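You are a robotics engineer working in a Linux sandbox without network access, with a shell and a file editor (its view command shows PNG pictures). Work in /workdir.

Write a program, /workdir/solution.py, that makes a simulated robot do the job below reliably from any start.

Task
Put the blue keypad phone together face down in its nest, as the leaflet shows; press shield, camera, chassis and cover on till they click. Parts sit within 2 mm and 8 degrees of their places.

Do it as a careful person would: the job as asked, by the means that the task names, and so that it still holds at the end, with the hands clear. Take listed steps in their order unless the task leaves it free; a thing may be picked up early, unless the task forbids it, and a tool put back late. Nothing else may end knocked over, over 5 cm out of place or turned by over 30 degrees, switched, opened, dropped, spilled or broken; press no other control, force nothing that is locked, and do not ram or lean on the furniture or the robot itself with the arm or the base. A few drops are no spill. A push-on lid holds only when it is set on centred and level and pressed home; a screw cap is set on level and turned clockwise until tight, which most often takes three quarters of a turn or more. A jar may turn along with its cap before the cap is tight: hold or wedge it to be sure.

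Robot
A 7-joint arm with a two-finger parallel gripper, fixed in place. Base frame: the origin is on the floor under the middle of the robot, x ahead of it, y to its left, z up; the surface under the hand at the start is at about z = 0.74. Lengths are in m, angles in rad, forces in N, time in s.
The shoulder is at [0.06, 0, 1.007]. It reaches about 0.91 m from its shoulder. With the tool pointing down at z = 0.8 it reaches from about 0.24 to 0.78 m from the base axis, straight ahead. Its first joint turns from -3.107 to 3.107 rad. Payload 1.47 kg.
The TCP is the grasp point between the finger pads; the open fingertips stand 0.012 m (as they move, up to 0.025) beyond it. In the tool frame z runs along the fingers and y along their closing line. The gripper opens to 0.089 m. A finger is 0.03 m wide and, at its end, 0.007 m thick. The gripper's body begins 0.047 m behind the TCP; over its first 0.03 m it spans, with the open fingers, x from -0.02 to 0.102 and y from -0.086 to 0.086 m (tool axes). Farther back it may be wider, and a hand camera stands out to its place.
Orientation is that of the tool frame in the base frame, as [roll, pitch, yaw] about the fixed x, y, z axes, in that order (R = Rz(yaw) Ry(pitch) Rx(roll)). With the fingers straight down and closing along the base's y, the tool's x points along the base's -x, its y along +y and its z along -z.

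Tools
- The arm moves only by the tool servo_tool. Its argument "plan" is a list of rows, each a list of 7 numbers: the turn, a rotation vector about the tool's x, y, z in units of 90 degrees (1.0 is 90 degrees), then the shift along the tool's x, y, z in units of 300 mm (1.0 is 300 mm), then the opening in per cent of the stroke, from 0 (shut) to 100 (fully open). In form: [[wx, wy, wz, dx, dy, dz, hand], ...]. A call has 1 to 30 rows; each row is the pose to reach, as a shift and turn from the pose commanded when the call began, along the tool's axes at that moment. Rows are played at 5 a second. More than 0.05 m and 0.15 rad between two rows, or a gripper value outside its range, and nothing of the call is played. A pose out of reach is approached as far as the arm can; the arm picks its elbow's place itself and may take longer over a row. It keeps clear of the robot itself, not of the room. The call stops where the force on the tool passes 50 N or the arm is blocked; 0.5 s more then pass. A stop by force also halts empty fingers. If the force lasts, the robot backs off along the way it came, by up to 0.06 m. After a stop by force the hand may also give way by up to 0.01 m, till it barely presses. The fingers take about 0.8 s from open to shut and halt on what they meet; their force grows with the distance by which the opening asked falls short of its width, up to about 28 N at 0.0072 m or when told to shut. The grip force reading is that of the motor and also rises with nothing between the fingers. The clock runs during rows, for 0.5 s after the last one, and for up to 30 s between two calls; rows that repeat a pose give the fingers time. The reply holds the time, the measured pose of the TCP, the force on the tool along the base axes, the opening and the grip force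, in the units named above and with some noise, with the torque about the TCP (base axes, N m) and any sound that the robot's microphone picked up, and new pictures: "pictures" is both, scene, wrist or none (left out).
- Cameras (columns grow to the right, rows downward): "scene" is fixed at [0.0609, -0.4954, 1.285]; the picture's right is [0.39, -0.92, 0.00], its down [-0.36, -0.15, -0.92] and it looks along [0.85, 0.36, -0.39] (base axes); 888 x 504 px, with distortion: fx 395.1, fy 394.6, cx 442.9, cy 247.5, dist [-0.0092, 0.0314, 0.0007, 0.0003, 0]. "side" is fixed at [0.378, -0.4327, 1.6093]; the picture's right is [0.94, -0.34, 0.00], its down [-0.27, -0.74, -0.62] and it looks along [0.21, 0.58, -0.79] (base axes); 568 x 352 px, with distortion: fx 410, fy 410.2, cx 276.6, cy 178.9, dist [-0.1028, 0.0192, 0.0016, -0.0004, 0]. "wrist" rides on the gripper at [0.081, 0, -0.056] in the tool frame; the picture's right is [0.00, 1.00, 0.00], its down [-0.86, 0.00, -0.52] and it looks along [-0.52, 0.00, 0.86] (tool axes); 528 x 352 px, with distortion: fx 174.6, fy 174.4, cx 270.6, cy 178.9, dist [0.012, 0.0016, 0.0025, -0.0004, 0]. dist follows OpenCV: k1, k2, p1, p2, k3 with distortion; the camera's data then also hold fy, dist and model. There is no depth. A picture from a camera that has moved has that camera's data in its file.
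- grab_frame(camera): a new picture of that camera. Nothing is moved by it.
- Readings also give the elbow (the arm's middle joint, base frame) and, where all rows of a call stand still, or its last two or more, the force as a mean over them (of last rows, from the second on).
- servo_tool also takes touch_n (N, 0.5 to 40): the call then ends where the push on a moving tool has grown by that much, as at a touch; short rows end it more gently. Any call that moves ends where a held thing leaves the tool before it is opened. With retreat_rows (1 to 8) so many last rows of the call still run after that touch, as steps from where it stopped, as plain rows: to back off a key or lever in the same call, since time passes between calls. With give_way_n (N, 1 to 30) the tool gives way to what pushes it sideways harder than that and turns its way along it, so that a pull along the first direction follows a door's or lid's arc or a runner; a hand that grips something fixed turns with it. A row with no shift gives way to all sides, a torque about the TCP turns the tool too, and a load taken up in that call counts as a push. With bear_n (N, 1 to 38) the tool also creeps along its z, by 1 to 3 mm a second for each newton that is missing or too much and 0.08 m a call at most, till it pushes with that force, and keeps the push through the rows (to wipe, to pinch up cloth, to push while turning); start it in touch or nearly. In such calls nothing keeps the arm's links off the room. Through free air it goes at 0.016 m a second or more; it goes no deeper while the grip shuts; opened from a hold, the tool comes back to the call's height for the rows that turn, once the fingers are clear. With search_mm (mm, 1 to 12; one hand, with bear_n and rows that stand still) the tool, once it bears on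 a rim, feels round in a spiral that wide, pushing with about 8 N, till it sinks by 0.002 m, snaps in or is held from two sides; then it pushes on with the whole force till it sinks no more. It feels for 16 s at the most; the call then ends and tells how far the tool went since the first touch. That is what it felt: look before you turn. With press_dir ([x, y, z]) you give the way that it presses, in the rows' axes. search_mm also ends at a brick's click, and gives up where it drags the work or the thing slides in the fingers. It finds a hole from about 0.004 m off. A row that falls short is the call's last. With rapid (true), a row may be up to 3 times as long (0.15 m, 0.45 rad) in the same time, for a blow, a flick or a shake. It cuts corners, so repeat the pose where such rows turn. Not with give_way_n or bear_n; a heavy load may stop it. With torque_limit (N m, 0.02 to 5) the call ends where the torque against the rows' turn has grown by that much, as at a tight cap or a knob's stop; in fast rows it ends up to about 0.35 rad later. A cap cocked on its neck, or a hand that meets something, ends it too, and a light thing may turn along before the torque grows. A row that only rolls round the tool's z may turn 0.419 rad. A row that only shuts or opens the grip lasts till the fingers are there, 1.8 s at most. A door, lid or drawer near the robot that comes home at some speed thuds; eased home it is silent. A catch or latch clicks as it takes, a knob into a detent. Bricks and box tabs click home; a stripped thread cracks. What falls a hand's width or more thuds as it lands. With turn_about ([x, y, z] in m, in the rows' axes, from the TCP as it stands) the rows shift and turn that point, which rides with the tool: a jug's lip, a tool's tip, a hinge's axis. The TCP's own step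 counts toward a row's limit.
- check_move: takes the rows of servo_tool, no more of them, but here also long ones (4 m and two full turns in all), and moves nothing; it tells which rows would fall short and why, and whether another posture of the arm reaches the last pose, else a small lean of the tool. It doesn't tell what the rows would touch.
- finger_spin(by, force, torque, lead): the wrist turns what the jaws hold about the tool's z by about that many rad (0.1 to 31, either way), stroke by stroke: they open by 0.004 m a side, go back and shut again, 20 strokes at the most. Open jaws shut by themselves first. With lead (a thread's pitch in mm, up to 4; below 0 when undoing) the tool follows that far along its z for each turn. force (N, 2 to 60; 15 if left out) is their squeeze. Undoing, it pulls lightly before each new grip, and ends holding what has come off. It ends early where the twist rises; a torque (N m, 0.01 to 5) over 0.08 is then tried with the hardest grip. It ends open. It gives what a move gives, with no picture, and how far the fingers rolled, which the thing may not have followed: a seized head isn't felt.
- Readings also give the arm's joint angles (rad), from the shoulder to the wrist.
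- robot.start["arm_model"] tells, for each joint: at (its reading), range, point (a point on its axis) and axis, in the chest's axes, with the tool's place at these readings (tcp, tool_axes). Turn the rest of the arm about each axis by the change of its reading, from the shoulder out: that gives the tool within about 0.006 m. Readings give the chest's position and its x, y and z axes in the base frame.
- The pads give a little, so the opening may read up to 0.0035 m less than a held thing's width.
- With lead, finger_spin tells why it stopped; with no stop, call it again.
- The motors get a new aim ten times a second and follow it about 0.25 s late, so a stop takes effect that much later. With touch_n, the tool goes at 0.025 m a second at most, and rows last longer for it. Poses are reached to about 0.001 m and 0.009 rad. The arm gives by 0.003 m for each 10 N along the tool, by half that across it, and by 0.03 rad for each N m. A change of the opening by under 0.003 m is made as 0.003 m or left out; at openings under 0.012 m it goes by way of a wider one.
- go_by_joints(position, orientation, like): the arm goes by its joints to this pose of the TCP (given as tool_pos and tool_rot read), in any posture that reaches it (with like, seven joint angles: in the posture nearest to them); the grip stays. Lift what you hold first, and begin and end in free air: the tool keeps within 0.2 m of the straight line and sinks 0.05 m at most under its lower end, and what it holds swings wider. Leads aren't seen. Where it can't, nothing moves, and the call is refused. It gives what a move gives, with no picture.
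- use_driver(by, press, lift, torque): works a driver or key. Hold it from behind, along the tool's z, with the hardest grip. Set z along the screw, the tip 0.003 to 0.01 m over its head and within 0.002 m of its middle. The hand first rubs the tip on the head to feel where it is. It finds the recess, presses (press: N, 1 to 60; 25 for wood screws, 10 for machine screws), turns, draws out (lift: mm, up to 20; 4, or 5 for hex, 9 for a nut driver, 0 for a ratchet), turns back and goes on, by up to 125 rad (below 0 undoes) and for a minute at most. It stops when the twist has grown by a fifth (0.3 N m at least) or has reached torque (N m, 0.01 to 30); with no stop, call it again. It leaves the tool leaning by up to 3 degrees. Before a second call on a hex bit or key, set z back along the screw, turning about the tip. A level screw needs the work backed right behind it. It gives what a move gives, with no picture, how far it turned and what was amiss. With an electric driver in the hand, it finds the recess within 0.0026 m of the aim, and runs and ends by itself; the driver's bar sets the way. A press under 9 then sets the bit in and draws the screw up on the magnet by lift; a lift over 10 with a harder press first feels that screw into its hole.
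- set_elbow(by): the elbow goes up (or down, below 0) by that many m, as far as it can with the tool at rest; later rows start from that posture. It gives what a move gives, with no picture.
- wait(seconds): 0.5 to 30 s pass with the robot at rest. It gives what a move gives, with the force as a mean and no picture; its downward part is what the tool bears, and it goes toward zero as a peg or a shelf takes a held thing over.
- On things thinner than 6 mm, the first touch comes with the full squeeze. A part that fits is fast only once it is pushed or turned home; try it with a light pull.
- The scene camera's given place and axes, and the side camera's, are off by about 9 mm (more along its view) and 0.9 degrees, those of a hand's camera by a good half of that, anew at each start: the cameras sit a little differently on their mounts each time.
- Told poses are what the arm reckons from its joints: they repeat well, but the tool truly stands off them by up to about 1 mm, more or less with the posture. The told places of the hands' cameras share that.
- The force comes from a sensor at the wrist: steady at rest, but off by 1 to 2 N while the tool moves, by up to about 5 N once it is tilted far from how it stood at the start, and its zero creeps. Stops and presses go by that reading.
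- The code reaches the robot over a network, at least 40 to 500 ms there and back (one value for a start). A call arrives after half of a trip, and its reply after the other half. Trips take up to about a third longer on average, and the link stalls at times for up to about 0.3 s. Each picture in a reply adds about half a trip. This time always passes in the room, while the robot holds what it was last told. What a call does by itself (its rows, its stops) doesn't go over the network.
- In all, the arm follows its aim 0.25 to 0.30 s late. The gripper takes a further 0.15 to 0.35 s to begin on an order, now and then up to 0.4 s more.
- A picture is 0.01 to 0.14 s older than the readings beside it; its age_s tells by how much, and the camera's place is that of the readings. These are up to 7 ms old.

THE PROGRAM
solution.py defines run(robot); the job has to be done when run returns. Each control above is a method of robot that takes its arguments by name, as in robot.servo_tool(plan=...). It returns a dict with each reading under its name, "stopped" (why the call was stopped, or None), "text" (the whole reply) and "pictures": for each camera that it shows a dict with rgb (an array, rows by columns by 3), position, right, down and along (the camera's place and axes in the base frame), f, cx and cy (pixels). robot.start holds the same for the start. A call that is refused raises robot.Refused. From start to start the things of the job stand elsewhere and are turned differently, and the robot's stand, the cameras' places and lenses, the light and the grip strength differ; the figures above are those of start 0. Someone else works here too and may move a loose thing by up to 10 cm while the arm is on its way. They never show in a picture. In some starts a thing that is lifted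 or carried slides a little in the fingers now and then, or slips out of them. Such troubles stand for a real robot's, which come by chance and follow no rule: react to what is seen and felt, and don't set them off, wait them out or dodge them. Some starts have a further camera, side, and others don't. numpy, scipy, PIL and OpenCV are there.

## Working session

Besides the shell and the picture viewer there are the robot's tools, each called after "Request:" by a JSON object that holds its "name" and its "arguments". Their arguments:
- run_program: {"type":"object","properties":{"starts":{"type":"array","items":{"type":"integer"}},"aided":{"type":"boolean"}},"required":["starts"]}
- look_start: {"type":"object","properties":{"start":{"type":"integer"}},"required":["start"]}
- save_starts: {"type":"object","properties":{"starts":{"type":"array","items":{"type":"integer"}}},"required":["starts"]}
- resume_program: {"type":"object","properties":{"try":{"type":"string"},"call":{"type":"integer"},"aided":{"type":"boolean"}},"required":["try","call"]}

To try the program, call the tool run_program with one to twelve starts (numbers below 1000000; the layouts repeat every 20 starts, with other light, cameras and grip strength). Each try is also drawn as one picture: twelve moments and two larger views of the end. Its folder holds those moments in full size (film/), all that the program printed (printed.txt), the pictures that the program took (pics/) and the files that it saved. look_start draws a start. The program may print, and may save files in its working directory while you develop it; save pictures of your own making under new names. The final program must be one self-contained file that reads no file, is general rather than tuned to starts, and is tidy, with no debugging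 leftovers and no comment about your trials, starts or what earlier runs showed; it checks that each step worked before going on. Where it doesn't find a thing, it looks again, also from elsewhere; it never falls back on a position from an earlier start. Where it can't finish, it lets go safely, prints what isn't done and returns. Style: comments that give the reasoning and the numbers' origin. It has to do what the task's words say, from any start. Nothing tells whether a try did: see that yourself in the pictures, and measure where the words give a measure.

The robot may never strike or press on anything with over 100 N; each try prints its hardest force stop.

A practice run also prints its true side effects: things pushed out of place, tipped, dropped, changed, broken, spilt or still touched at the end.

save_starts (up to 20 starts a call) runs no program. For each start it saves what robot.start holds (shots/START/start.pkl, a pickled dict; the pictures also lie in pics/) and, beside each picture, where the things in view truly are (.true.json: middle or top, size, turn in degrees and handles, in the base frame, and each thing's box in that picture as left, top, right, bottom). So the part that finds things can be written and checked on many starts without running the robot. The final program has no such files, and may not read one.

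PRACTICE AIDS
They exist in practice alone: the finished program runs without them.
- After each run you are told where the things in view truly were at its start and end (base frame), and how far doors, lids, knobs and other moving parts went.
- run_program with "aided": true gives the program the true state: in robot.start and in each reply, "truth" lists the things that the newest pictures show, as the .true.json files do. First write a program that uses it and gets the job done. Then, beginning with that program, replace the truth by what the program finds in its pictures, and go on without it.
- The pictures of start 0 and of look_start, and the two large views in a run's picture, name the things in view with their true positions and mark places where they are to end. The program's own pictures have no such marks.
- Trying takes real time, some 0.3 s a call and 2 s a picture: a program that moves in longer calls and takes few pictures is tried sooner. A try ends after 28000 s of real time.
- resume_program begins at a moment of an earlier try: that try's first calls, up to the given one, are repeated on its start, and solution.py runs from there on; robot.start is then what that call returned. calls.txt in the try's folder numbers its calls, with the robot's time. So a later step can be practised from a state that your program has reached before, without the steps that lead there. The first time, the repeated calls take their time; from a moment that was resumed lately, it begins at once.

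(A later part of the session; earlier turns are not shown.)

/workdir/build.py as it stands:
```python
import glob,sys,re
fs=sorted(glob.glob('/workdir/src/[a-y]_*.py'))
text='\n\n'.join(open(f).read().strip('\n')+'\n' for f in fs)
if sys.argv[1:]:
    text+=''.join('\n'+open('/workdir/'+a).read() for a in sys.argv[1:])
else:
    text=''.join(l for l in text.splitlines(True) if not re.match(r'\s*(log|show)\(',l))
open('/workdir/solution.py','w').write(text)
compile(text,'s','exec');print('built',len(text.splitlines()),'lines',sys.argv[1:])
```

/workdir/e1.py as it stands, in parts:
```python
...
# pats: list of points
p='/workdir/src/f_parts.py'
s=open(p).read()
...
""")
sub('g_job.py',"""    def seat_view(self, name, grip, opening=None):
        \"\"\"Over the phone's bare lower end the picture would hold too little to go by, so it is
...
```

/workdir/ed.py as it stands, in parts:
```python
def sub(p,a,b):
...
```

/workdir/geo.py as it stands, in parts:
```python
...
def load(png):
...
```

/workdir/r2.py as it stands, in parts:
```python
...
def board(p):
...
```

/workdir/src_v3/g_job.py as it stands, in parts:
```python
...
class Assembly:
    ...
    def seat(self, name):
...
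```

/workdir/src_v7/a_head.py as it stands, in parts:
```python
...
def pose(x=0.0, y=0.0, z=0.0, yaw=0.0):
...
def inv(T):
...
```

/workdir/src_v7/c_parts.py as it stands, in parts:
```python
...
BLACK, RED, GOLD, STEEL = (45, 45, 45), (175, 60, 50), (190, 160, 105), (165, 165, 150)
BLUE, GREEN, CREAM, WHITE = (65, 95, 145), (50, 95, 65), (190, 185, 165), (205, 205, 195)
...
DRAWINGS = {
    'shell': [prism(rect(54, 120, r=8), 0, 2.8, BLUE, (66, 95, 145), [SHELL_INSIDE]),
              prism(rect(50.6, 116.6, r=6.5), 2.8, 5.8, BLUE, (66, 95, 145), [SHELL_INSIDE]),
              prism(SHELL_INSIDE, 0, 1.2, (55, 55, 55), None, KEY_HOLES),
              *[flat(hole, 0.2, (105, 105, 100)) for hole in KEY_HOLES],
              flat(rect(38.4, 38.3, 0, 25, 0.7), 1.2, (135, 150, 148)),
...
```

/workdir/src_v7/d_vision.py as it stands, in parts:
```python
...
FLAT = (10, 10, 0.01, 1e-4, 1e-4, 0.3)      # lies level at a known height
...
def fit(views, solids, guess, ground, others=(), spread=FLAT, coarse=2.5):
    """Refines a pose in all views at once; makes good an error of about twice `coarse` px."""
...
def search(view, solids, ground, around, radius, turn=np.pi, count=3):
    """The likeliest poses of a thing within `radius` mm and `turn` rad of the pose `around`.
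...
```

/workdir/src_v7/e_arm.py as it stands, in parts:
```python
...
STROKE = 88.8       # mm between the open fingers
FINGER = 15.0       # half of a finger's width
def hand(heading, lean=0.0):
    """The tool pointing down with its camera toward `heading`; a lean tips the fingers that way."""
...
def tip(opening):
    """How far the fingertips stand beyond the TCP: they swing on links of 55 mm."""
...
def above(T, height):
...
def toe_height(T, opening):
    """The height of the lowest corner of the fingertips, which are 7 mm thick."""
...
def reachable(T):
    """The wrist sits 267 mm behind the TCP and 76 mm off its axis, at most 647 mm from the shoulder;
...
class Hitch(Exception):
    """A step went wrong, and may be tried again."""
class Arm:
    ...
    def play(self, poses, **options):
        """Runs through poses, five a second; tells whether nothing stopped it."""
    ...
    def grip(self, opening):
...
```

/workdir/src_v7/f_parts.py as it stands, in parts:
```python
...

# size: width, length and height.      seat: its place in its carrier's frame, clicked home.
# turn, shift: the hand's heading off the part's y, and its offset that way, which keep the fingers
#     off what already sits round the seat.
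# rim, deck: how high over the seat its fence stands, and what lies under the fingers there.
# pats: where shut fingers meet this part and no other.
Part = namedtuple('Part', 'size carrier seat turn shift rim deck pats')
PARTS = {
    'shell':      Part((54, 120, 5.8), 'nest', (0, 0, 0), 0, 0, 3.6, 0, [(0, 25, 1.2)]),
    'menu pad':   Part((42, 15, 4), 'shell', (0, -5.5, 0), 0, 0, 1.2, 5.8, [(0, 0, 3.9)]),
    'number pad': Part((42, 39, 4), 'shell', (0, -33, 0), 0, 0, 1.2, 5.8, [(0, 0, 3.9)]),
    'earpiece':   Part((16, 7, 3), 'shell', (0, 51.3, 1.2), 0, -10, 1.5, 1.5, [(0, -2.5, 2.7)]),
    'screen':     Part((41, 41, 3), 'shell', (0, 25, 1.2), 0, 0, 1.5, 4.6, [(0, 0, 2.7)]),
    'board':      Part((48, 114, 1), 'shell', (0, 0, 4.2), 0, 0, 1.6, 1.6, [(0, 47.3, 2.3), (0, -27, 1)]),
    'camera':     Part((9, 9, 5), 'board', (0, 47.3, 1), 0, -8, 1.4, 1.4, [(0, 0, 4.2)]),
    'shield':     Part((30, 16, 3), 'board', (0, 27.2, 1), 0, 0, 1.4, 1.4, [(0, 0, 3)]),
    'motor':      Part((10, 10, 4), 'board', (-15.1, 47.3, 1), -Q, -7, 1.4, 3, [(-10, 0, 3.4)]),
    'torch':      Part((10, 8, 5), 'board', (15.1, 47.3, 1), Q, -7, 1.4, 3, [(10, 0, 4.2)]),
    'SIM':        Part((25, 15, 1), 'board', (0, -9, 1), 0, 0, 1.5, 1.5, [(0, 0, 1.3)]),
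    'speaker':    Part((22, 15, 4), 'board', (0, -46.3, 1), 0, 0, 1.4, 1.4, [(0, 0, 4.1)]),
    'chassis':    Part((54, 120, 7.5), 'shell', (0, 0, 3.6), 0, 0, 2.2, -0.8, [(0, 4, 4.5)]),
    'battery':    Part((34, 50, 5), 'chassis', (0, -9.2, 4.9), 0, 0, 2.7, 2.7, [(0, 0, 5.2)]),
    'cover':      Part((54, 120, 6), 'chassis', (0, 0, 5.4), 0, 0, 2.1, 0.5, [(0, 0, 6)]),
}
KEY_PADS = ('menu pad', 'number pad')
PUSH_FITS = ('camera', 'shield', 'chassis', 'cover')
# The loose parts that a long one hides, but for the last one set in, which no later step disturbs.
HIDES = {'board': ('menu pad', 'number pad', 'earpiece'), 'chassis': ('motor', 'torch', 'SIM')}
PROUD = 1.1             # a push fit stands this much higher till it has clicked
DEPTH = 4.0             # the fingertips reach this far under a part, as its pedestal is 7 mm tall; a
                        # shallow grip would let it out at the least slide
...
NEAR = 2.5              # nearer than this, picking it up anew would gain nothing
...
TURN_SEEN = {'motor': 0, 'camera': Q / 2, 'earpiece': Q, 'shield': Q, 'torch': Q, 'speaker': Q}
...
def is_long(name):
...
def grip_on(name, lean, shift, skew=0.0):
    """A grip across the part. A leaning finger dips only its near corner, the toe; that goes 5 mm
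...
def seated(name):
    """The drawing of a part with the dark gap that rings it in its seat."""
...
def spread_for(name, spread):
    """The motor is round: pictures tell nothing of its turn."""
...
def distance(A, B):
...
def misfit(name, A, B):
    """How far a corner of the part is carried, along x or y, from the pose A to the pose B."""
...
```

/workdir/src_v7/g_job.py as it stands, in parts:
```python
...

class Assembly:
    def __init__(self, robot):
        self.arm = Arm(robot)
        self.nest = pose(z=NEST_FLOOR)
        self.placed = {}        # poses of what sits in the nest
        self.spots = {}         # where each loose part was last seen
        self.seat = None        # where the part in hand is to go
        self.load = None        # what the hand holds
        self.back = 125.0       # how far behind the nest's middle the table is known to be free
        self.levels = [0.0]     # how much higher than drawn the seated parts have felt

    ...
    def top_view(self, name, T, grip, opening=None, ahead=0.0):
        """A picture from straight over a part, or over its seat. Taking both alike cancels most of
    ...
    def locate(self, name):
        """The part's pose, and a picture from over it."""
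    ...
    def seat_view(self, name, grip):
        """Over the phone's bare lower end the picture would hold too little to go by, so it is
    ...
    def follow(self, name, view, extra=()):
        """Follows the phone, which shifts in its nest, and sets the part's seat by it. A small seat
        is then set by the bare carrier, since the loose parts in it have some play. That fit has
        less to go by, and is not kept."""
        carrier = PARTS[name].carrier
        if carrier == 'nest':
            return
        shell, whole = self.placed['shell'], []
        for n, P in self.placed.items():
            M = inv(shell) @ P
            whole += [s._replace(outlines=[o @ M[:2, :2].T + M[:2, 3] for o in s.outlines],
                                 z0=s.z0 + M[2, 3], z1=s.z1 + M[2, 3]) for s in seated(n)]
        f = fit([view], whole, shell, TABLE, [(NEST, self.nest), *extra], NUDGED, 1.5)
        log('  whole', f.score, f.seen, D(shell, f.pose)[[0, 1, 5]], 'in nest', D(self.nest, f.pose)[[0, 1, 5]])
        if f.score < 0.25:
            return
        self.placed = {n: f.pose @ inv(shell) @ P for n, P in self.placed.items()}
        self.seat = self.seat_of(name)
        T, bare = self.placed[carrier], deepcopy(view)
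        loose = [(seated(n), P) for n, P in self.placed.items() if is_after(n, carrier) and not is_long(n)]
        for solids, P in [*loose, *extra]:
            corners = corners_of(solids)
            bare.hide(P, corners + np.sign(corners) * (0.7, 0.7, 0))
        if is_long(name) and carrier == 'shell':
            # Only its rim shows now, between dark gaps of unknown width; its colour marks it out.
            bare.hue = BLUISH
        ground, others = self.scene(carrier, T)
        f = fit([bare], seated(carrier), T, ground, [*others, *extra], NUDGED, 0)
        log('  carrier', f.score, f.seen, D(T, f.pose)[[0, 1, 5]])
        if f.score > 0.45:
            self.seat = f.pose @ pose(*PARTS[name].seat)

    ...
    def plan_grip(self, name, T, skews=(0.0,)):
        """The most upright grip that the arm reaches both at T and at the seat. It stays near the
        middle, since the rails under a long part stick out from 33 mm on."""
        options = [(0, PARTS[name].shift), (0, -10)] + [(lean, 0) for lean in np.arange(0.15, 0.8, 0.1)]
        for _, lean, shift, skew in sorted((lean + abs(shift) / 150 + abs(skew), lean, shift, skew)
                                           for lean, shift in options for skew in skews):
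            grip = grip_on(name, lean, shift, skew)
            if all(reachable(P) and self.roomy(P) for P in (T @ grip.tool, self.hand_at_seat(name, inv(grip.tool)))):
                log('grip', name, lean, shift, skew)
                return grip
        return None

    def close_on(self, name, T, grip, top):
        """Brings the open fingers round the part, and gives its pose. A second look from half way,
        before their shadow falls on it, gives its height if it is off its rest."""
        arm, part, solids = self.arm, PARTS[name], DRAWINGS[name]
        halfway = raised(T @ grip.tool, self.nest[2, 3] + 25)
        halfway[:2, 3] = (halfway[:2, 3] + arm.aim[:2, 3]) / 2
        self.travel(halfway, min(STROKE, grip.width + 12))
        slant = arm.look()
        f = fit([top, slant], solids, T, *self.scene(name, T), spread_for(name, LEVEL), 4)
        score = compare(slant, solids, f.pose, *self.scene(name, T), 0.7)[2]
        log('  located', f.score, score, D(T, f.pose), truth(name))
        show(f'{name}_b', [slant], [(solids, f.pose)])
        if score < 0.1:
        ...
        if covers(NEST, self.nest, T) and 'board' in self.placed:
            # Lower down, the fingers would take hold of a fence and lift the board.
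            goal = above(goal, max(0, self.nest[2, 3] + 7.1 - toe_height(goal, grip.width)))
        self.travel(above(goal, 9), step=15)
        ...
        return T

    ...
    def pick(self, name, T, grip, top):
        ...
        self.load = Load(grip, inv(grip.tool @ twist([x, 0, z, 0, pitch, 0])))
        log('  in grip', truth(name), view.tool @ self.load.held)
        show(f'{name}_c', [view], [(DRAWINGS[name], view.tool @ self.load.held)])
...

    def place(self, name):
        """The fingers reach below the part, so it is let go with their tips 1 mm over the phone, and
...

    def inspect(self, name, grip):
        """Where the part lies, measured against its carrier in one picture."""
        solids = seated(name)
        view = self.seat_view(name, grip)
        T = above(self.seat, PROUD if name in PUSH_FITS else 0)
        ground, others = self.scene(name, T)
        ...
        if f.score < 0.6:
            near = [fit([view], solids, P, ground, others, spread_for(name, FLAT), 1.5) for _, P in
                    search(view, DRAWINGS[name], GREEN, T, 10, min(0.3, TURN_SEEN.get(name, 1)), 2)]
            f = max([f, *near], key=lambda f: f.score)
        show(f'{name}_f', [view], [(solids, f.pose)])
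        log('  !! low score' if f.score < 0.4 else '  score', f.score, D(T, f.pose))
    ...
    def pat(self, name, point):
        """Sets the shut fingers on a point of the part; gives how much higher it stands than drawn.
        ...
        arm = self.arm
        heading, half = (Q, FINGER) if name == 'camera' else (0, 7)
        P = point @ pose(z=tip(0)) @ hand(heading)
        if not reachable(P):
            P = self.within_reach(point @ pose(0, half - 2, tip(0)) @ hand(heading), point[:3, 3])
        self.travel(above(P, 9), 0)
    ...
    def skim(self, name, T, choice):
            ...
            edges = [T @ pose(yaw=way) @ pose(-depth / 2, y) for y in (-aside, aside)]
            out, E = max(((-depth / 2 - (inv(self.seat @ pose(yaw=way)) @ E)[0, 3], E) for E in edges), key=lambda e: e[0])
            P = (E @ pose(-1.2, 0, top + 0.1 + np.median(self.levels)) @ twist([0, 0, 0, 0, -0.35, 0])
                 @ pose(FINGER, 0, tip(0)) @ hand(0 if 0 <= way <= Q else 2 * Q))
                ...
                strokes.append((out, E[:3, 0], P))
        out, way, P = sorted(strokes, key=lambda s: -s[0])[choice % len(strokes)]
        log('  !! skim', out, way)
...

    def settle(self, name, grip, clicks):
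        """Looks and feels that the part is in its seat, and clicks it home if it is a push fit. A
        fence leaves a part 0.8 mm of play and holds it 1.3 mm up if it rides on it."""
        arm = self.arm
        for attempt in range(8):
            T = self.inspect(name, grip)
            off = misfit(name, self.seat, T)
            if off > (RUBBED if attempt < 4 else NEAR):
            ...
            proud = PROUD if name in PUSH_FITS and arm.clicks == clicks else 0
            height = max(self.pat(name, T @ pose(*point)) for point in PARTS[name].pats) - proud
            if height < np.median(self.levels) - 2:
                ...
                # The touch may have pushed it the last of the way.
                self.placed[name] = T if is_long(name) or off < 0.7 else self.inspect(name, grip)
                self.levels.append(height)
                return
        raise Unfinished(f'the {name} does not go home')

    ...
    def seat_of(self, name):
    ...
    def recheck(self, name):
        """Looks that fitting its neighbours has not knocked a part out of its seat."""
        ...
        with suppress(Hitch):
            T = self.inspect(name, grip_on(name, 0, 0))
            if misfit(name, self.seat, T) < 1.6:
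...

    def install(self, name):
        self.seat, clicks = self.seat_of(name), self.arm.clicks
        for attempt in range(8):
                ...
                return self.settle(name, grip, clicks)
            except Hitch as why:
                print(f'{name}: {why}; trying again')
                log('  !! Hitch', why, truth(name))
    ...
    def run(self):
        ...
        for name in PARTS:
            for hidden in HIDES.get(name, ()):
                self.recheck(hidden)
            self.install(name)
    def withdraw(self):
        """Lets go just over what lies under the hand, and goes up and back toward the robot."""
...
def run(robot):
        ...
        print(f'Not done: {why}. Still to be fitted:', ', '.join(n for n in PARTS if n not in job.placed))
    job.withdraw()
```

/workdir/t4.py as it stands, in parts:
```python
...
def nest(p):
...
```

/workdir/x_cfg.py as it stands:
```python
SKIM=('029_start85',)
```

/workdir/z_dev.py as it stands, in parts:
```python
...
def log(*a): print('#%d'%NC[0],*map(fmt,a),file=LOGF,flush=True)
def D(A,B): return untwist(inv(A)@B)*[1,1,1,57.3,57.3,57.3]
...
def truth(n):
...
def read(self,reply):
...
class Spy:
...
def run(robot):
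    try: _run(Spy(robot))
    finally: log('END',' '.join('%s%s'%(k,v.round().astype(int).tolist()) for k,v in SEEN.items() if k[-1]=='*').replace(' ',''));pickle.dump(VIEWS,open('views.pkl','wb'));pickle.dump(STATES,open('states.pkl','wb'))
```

View /workdir/v/a.png

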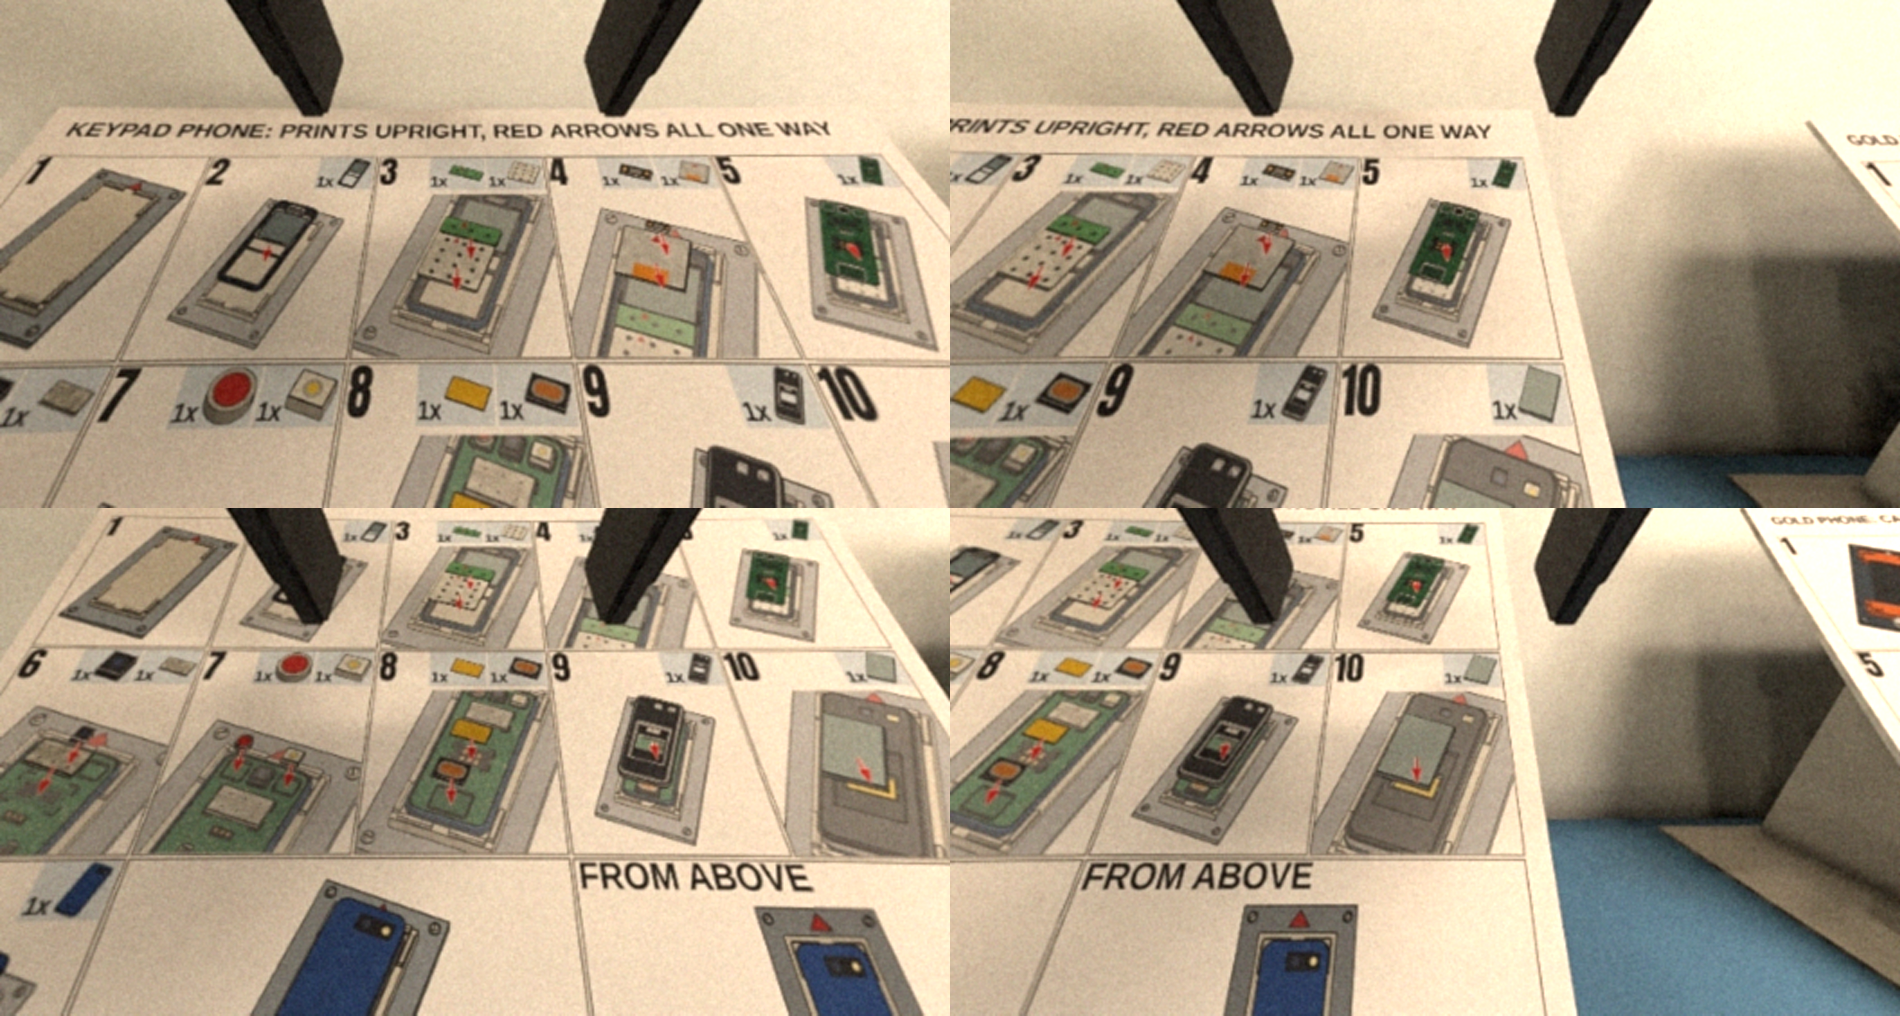

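```bash
cd /workdir && cat > /tmp/e.py <<'E'
import sys;sys.path.insert(0,'/workdir')
from ed import sub
s=open('/workdir/src/f_parts.py').read()
a=s.index('# size: width');b=s.index('KEY_PADS =')
s=s[:a]+'''# size: width, length and height.      seat: its place in its carrier's frame, clicked home.
# turn, shifts: the hand's heading off the part's y, and the offsets that way which keep the fingers
#     off what already sits round the seat. An offset toward the robot also saves reach.
# rim, deck: how high over the seat its fence stands, and what lies under the fingers there.
# pats: where shut fingers meet this part and no other.
Part = namedtuple('Part', 'size carrier seat turn shifts rim deck pats')
PARTS = {
    'shell':      Part((54, 120, 5.8), 'nest', (0, 0, 0), 0, (0, -10), 3.6, 0, [(0, 25, 1.2)]),
    'menu pad':   Part((42, 15, 4), 'shell', (0, -5.5, 0), 0, (0, -10), 1.2, 5.8, [(0, 0, 3.9)]),
    'number pad': Part((42, 39, 4), 'shell', (0, -33, 0), 0, (0, -10), 1.2, 5.8, [(0, 0, 3.9)]),
    'earpiece':   Part((16, 7, 3), 'shell', (0, 51.3, 1.2), 0, (-10,), 1.5, 1.5, [(0, -2.5, 2.7)]),
    'screen':     Part((41, 41, 3), 'shell', (0, 25, 1.2), 0, (0, -10), 1.5, 4.6, [(0, 0, 2.7)]),
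    'board':      Part((48, 114, 1), 'shell', (0, 0, 4.2), 0, (0, -10), 1.6, 1.6, [(0, 47.3, 2.3), (0, -27, 1)]),
    'shield':     Part((30, 16, 3), 'board', (0, 27.2, 1), 0, (0, -10), 1.4, 1.4, [(0, 0, 3)]),
    'camera':     Part((9, 9, 5), 'board', (0, 47.3, 1), 0, (5,), 1.4, 1.4, [(0, 0, 4.2)]),
    'motor':      Part((10, 10, 4), 'board', (-15.1, 47.3, 1), -Q, (-7, -10), 1.4, 3, [(-10, 0, 3.4)]),
    'torch':      Part((10, 8, 5), 'board', (15.1, 47.3, 1), Q, (-7, -10), 1.4, 3, [(10, 0, 4.2)]),
    'SIM':        Part((25, 15, 1), 'board', (0, -9, 1), 0, (0, -10), 1.5, 1.5, [(0, 0, 1.3)]),
    'speaker':    Part((22, 15, 4), 'board', (0, -46.3, 1), 0, (0, -10), 1.4, 1.4, [(0, 0, 4.1)]),
    'chassis':    Part((54, 120, 7.5), 'shell', (0, 0, 3.6), 0, (0, -10), 2.2, -0.8, [(0, 4, 4.5)]),
    'battery':    Part((34, 50, 5), 'chassis', (0, -9.2, 4.9), 0, (0, -10), 2.7, 2.7, [(0, 0, 5.2)]),
    'cover':      Part((54, 120, 6), 'chassis', (0, 0, 5.4), 0, (0, -10), 2.1, 0.5, [(0, 0, 6)]),
}
'''+s[b:]
open('/workdir/src/f_parts.py','w').write(s)
sub('f_parts.py',"PUSH_FITS = ('camera', 'shield', 'chassis', 'cover')","PUSH_FITS = ('shield', 'camera', 'chassis', 'cover')")
sub('f_parts.py','''# The loose parts that a long one hides, but for the last one set in, which no later step disturbs.
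HIDES = {'board': ('menu pad', 'number pad', 'earpiece'), 'chassis': ('motor', 'torch', 'SIM')}
''','''HIDES = {'board': ('menu pad', 'number pad', 'earpiece', 'screen'),     # the loose parts under a long one
         'chassis': ('motor', 'torch', 'SIM', 'speaker')}
''')
G='g_job.py'
sub(G,'''        options = [(0, PARTS[name].shift), (0, -10)] + [(lean, 0) for lean in np.arange(0.15, 0.8, 0.1)]''',
'''        options = [(0, shift) for shift in PARTS[name].shifts] + [(lean, 0) for lean in np.arange(0.15, 0.8, 0.1)]''')
sub(G,'''        """Follows the phone, which shifts in its nest, and sets the part's seat by it. A small seat
        is then set by the bare carrier, since the loose parts in it have some play. That fit has
        less to go by, and is not kept."""''','''        """Follows the phone, which shifts in its nest, and sets the part's seat by it. The seat is
        then set by the bare carrier, since the loose parts in it have some play. That fit has less
        to go by and is not kept; for the shell it needs both ends in view, as for a long part."""''')
sub(G,'''        self.seat = self.seat_of(name)
        T, bare =''','''        self.seat = self.seat_of(name)
        if carrier == 'shell' and not is_long(name):
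            return
        T, bare =''')
sub(G,"        if is_long(name) and carrier == 'shell':\n            # Only","        if carrier == 'shell':\n            # Only")
sub(G,'''            # Lower down, the fingers would take hold of a fence and lift the board.
            goal = above(goal, max(0, self.nest[2, 3] + 7.1 - toe_height(goal, grip.width)))''','''            # Lower down, the fingers would take hold of the shell too, or of a fence on the board.
            lowest = self.nest[2, 3] + (4.1 if name == 'chassis' else 7.1)
            goal = above(goal, max(0, lowest - toe_height(goal, grip.width)))''')
sub(G,'''        log('  in grip',''','''        self.rests.setdefault(name, T)
        log('  in grip',''')
sub(G,'''        self.seat = None ''','''        self.rests = {}         # where each was first picked up
        self.seat = None ''')
sub(G,'''    def inspect(self, name, grip):
        """Where the part lies, measured against its carrier in one picture."""
        solids = seated(name)
        view = self.seat_view(name, grip)
''','''    def inspect(self, name, view):
        """Where the part lies, measured against its carrier in one picture. If it is not found in its
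        seat, it is sought round that, on top of its neighbours."""
        solids = seated(name)
''')
sub(G,'''            near = [fit([view], solids, P, ground, others, spread_for(name, FLAT), 1.5) for _, P in
                    search(view, DRAWINGS[name], GREEN, T, 10, min(0.3, TURN_SEEN.get(name, 1)), 2)]
            f = max([f, *near], key=lambda f: f.score)
''','''            for _, P in search(view, DRAWINGS[name], GREEN, T, 10, min(0.3, TURN_SEEN.get(name, 1)), 2):
                P = above(P, FENCE if misfit(name, T, P) > NEAR else 0)
                f = max(f, fit([view], solids, P, ground, others, spread_for(name, FLAT), 1.5), key=lambda f: f.score)
''')
sub('f_parts.py',"DEPTH = 4.0 ","FENCE = 1.3             # a part that rides on its fence stands this much higher\nDEPTH = 4.0 ")
sub(G,'''        heading, half = (Q, FINGER) if name == 'camera' else (0, 7)
        P = point @ pose(z=tip(0)) @ hand(heading)
        if not reachable(P):
''','''        P = point @ pose(z=tip(0)) @ hand(0)
        if not reachable(P):
            heading, half = (Q, FINGER) if name == 'camera' else (0, 7)
''')
sub(G,'''            out, E = max(((-depth / 2 - (inv(self.seat @ pose(yaw=way)) @ E)[0, 3], E) for E in edges), key=lambda e: e[0])
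''','''            home = self.seat @ pose(yaw=way) @ pose(-depth / 2)
            out, E = max(((-(inv(home) @ E)[0, 3], E) for E in edges), key=lambda e: e[0])
''')
sub(G,'''        out, way, P = sorted(strokes''','''        if not strokes:
            raise Hitch(f'the edges of the {name} are out of reach')
        out, way, P = sorted(strokes''')
sub(G,'''    def settle(self, name, grip, clicks):
        """Looks and feels that the part is in its seat, and clicks it home if it is a push fit. A
        fence leaves a part 0.8 mm of play and holds it 1.3 mm up if it rides on it."""
        arm = self.arm
        for attempt in range(8):
            T = self.inspect(name, grip)
''','''    def sim_astray(self, view, T):
        """Whether the SIM, the lightest part, has hopped out of its seat as the chassis came down at
        T. It shows through the chassis' window, within 1.2 mm of the middle if it is home."""
        home = self.seat_of('SIM')
        window = T @ inv(self.seat) @ home
        f = fit([view], DRAWINGS['SIM'], window, BLACK)
        log('  sim', f.score, D(window, f.pose)[[0, 1, 5]], distance(home, f.pose))
        return f.score < 0.3 or min(distance(window, f.pose), distance(home, f.pose)) > 1.8

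    def settle(self, name, grip, clicks):
        """Looks and feels that the part is in its seat, where its fence leaves it 0.8 mm of play, and
        clicks it home if it is a push fit. `clicks` is how many had been heard before."""
        arm = self.arm
        for attempt in range(8):
            view = self.seat_view(name, grip)
            T = self.inspect(name, view)
''')
sub(G,'''            height = max(self.pat(''','''            if name == 'chassis' and proud and (attempt == 4 or self.sim_astray(view, T)):
                raise Jam('something under the chassis is out of place')
            height = max(self.pat(''')
sub(G,'''                self.placed[name] = T if is_long(name) or off < 0.7 else self.inspect(name, grip)
                self.levels.append(height)
                return
''','''                if off > 0.7 and not is_long(name):
                    T = self.inspect(name, self.seat_view(name, grip))
                if name in PUSH_FITS or misfit(name, self.seat, T) < allowed + 0.3:
                    self.placed[name] = T
                    self.levels.append(height)
                    return
''')
sub(G,"            T = self.inspect(name, grip_on(name, 0, 0))","            T = self.inspect(name, self.seat_view(name, grip_on(name, 0, 0)))")
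sub(G,'''    def install(self, name):
''','''    def take_off(self, name, grip):
        """Lays a part that won't go home back on its rest, and puts right what lies under it."""
        self.seat, T = self.rests[name], above(self.spots[name], PROUD)
        self.pick(name, T, grip, self.top_view(name, T, grip, STROKE))
        self.place(name)
        for hidden in HIDES[name]:
            self.recheck(hidden)
        self.seat = self.seat_of(name)

    def install(self, name):
        """Finds, fetches and seats a part. After a hitch it goes on from wherever the part is then."""
''')
sub(G,'''            except Hitch as why:
                print(f'{name}: {why}; trying again')''','''            except Jam as why:
                print(f'{name}: {why}; taking it off again')
                log('  !! Jam', truth('SIM'))
                self.take_off(name, grip)
            except Hitch as why:
                print(f'{name}: {why}; trying again')''')
sub(G,'''            for hidden in HIDES.get(name, ()):
''','''            for hidden in HIDES.get(name, ())[:-1]:     # the last of them has only just been looked at
''')
sub(G,'''class Assembly:
''','''class Jam(Exception):
    """A part is kept from going home by what lies under it."""


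class Assembly:
''')
sub(G,'''    job.withdraw()''','''    finally:
        job.withdraw()''')
E
python /tmp/e.py && python build.py z_dev.py && grep -h "grip camera" runs/047*/log.txt | awk '{print $4,$5}' | sort | uniq -c; grep -n "INSTALL chassis\|INSTALL batt" runs/021_start71/log.txt | cut -c1-60;  awk '/INSTALL chassis/{p=1} /INSTALL battery/{p=0} p' runs/021_start71/log.txt | cut -c1-130
```

```text
built 1447 lines ['z_dev.py']
     27 0 -8
      3 0.25 0
231:#395 #### INSTALL chassis t=825 cpu=59 ['joint angles: [
253:#428 #### INSTALL battery t=891 cpu=62 ['joint angles: [
#395 #### INSTALL chassis t=825 cpu=59 ['joint angles: [0.789, 0.754, -1.014, 1.922, 0.806, 0.939, 0.96]'] [-0.  0.  0. -0.  0. -0
#395 grip chassis 0 0 0.00
#397   whole 0.71 1.00 [ 0.15 -0.34 -0.21] in nest [ 0.67 -0.57 -0.57]
#397   carrier 0.50 1.00 [ 0.31  0.03 -0.12]
#397 grip chassis 0 0 0.00
#399 == chassis 0.78 [513.36 171.98 753.60 -94.07°] 
#399 grip chassis 0 0 0.00
#401   located 0.78 0.79 [ 0.11 -0.14 -0.3  -0.    0.    0.03] 
#405   gripped 53.90 17.80 [ 0.3 -0.4  0.1] [-0.35 -0.24  0.48  0.05]
#406   in grip  [513.32 171.42 753.60 -94.05°]
#411   hover [ 0.17 -0.06  3.4  -0.04] [0.7 0.3 0. ]
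#411   before release [637.96 -54.77 761.61 -90.80°] 53.90 18.10
#416   score 0.57 [-0.35  1.08 -0.   -0.   -0.    0.62]
#416   RESULT 0.57 [-0.35  1.08  0.62] 1.37 
#422   PAT 1.55 0.25 [0.3 0.  2.4]
#423   press 8 -0.20 [-1.9  0.7  7.6]
#424   press 13 -0.40 [-3.6  0.8 14.2]
#425   press 18 -0.50 [-4.5  1.6 18.5]
#426   press 23 -0.90 [-5.2  2.4 22.7]
#427    TEXT ['heard: snap']
#427   press 28 -1.70 [-5.5  2.  27. ]
#427   CLICK True
```

```bash
cd /workdir && cat > x_off.py <<'E'
def run(robot):
    robot=Spy(robot)
    job=Assembly(robot);arm=job.arm
    s=pickle.load(open('/workdir/runs/021_start71/states.pkl','rb'))['chassis']
    job.__dict__.update(s['job']);arm.mount,arm.mount_error=s['arm']['mount'],s['arm']['mount_error']
    job.rests['chassis']=pose(513.36,171.98,753.6,np.radians(-94.07));job.spots['chassis']=job.seat_of('chassis')
    try:
        for n in ('chassis','battery','cover'): job.install(n)
    except Exception as e: print('FAIL',repr(e))
    job.withdraw()
E
python build.py z_dev.py x_off.py
```

```text
built 1458 lines ['z_dev.py', 'x_off.py']
```

Request:
{"name": "resume_program", "arguments": {"try": "021_start71", "call": 414, "aided": true}}

```text
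refused: try: one of 045_start107, 046_start107, 047_start114, 047_start111, 047_start115, 047_start118, 047_start119, 047_start117, 047_start116, 047_start113, 047_start112, 047_start110
```

```bash
cd /workdir && cat > x_off.py <<'E'
import glob
def run(robot):
    robot=Spy(robot)
    job=Assembly(robot);arm=job.arm
    s=min((pickle.load(open(f,'rb'))['SIM'] for f in glob.glob('/workdir/runs/047*/states.pkl')),key=lambda s:np.linalg.norm(s['arm']['aim'][:3,3]-arm.tool[:3,3])+100*(s['call'] not in CALLS))
    job.__dict__.update(s['job']);arm.mount,arm.mount_error=s['arm']['mount'],s['arm']['mount_error']
    try:
        n='SIM';job.seat=job.seat_of(n)@pose(3,0.5)
        T,top=job.locate(n);job.pick(n,T,job.plan_grip(n,T),top);job.place(n);job.placed[n]=job.seat_of(n)
        for n in ('speaker','chassis','battery','cover'): job.install(n)
    except Exception as e: print('FAIL',repr(e))
    job.withdraw()
E
grep "INSTALL SIM\|grip chassis\|grip camera" runs/047_start11[29]/log.txt runs/047_start113/log.txt| cut -c1-70 | uniq
```

```text
runs/047_start112/log.txt:#277 grip camera 0 -8 0.00
runs/047_start112/log.txt:#279 grip camera 0 -8 0.00
runs/047_start112/log.txt:#281 grip camera 0 -8 0.00
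runs/047_start112/log.txt:#406 #### INSTALL SIM t=822 cpu=70 ['joint a
runs/047_start112/log.txt:#467 grip chassis 0 0 0.00
runs/047_start112/log.txt:#469 grip chassis 0 0 0.00
runs/047_start112/log.txt:#471 grip chassis 0 0 0.00
runs/047_start119/log.txt:#231 grip camera 0.25 0 0.00
runs/047_start119/log.txt:#233 grip camera 0.25 0 0.00
runs/047_start119/log.txt:#235 grip camera 0.25 0 0.00
runs/047_start119/log.txt:#360 #### INSTALL SIM t=706 cpu=65 ['joint a
runs/047_start119/log.txt:#424 grip chassis 0 0 0.00
runs/047_start119/log.txt:#426 grip chassis 0 0 0.00
runs/047_start119/log.txt:#428 grip chassis 0 0 0.00
runs/047_start113/log.txt:#255 grip camera 0 -8 0.00
runs/047_start113/log.txt:#257 grip camera 0 -8 0.00
runs/047_start113/log.txt:#259 grip camera 0 -8 0.00
runs/047_start113/log.txt:#368 #### INSTALL SIM t=751 cpu=67 ['joint a
runs/047_start113/log.txt:#441 grip chassis 0 0 0.00
runs/047_start113/log.txt:#443 grip chassis 0 0 0.00
runs/047_start113/log.txt:#445 grip chassis 0 0 0.00
```

```bash
cd /workdir && echo "CALLS=(360,)" > x_cfg.py && python build.py z_dev.py x_cfg.py x_off.py; grep -h "grip chassis" runs/047*/log.txt runs/038*/log.txt | awk '{print $4,$5}' | sort | uniq -c
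```

```text
built 1462 lines ['z_dev.py', 'x_cfg.py', 'x_off.py']
     60 0 0
```

Request:
{"name": "resume_program", "arguments": {"try": "047_start119", "call": 360, "aided": true}}

```text
start 119: the program ran to its end; ended at 1156 s after 230 calls; force stops 0; side effects: none; picture: runs/048_start119/film.png
truly, at the start (base frame, m): blue front shell middle [0.265, 0.547, 0.756], turned -61.0 degrees; white number pad middle [0.621, 0.41, 0.755], turned -45.0 degrees; green menu pad middle [0.466, 0.353, 0.755], turned -45.0 degrees; long green board middle [0.179, 0.7, 0.754], turned -61.0 degrees; small screen module middle [0.568, 0.463, 0.754], turned -45.0 degrees; black earpiece middle [0.515, 0.407, 0.754], turned -45.0 degrees; ringer speaker middle [0.519, 0.3, 0.755], turned -45.0 degrees; yellow sim card middle [0.57, 0.25, 0.753], turned -45.0 degrees; small grey battery middle [0.377, 0.619, 0.756], turned -61.0 degrees; steel board shield middle [0.676, 0.356, 0.755], turned -45.0 degrees; square camera middle [0.552, 0.37, 0.755], turned -45.0 degrees; rear chassis middle [0.222, 0.623, 0.757], turned -61.0 degrees; blue battery cover middle [0.313, 0.732, 0.756], turned 29.0 degrees; module rest middle [0.574, 0.356, 0.746], turned -45.0 degrees
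truly, at the end (base frame, m): blue front shell middle [0.489, 0.556, 0.757], turned -45.0 degrees; white number pad middle [0.465, 0.532, 0.756], turned -45.0 degrees; green menu pad middle [0.485, 0.552, 0.756], turned -45.0 degrees; long green board middle [0.489, 0.556, 0.76], turned -45.0 degrees; small screen module middle [0.506, 0.574, 0.757], turned -45.0 degrees; ringer speaker middle [0.456, 0.523, 0.762], turned -45.0 degrees; yellow sim card middle [0.482, 0.55, 0.76], turned -45.0 degrees; small grey battery middle [0.482, 0.549, 0.765], turned -45.0 degrees; steel board shield middle [0.508, 0.575, 0.761], turned -45.0 degrees; rear chassis middle [0.489, 0.556, 0.761], turned -45.0 degrees; blue battery cover middle [0.489, 0.556, 0.766], turned -45.0 degrees; module rest middle [0.574, 0.356, 0.746], turned -45.0 degrees; housing rest middle [0.27, 0.65, 0.746], turned -61.0 degrees; leaflet middle [0.654, 0.721, 0.873], turned -44.0 degrees
chassis: something under the chassis is out of place; taking it off again
```

```bash
cd /workdir && awk '/INSTALL chassis/{p=1} /INSTALL battery/{p=0} p' runs/048_start119/log.txt | grep -v "whole\|carrier\| grip \| score\|press" | cut -c1-150
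```

```text
#45 #### INSTALL chassis t=793 cpu=6 ['joint angles: [1.016, 0.834, -0.134, 1.321, 0.119, 0.993, 1.646]'] [ 0.  0. -0. -0. -0. -0.]
#49 == chassis 0.78 [221.50 622.97 753.33 -60.49°] TRUE [222, 623] yaw -61.0 tilt 0 z [753, 761]
#51   located 0.82 0.82 [ 0.02  0.04 -0.6  -0.   -0.   -0.02] TRUE [222, 623] yaw -61.0 tilt 0 z [753, 761]
#56   gripped 54.10 18.00 [-0.2  0.1  0. ] [-0.36  0.5  -0.55  0.  ]
#63   hover [-0.07  0.02  4.63 -0.19] [-0.4 -0.3 -0.2]
#63   before release [488.78 555.79 762.57 -45.19°] 54.10 18.50
#68   RESULT 0.55 [0.23 0.02 0.32] 0.56 TRUE [489, 556] yaw -45.0 tilt 0 z [758, 767]
#68   sim 0.84 [ 3.34 -0.38 -1.85] 3.64
#68   !! Jam TRUE [484, 547] yaw -44.0 tilt 4 z [759, 762]
#72   located 0.63 0.64 [-0.01 -0.07 -0.64 -0.    0.   -0.04] TRUE [489, 556] yaw -45.0 tilt 0 z [758, 767]
#76   gripped 54.10 18.70 [-0.2 -0.5  0.3] [-0.07  0.45  3.64  0.02]
#84   hover [-0.05 -0.09  3.12 -0.24] [-0.2 -0.3 -0.1]
#84   before release [221.45 622.89 756.45 -60.72°] 54.10 18.70
#87 ## recheck motor
#89   RESULT 0.89 [ 0.41 -0.2  -0.06] 0.42 TRUE [511, 599] yaw -44.0 tilt 0 z [759, 763]
#89 ## recheck torch
#91   RESULT 0.98 [ 0.39 -0.32 -1.34] 0.49 TRUE [532, 578] yaw -46.0 tilt 0 z [759, 764]
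#91 ## recheck SIM
#93   RESULT 0.81 [ 3.39 -0.24  0.18] 3.42 TRUE [484, 547] yaw -44.0 tilt 4 z [759, 762]
#93   !! recheck failed SIM
#93 #### INSTALL SIM t=890 cpu=20 ['joint angles: [0.78, 0.628, 0.183, 1.639, -0.136, 0.885, 0.222]'] [-0.55  0.42  0.1   0.21  0.2  -0.03]
#95 == SIM 0.79 [484.42 546.81 759.55 -44.30°] TRUE [484, 547] yaw -44.0 tilt 4 z [759, 762]
#97   RESULT 0.83 [ 3.41 -0.36  0.45] 3.47 TRUE [484, 547] yaw -44.0 tilt 4 z [759, 762]
#103   PAT 1.04 -0.22 [-0.2  0.   1.6]
#103   !! rub [-2.83  3.41  0.  ] -0.45
#107   RESULT 0.79 [-0.23 -0.23  0.23] 0.28 TRUE [482, 550] yaw -45.0 tilt 0 z [759, 760]
#112   PAT 0.11 -0.22 [-0.2  0.   1.5]
#113 ## recheck speaker
#115   RESULT 0.91 [ 0.61 -0.3   0.51] 0.68 TRUE [456, 523] yaw -45.0 tilt 0 z [759, 764]
#119 == chassis 0.77 [221.54 622.71 753.32 -60.46°] TRUE [222, 623] yaw -61.0 tilt 0 z [753, 761]
#121   located 0.81 0.83 [ 0.01 -0.06 -0.34 -0.   -0.   -0.  ] TRUE [222, 623] yaw -61.0 tilt 0 z [753, 761]
#126   gripped 54.10 18.10 [ 0.2 -0.1 -0.1] [-0.08  0.06 -0.64 -0.03]
#142   hover [-0.13  0.17  4.44  0.23] [-0.1 -0.2 -0.1]
#142   before release [488.47 555.69 762.38 -44.97°] 54.10 17.80
#147   !! MOVED chassis [222. 623. 757.   0.] -> [489. 556. 763.   0.]
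#147   RESULT 0.61 [0.12 0.06 0.22] 0.35 TRUE [489, 556] yaw -45.0 tilt 0 z [758, 767]
#147   sim 0.74 [-0.2   0.03  0.28] 0.10
#152   PAT 1.22 -0.20 [-0.3 -0.4  2. ]
#157    TEXT ['heard: snap']
#157   CLICK True
```

```bash
cd /workdir; python build.py z_dev.py
```

```text
built 1447 lines ['z_dev.py']
```

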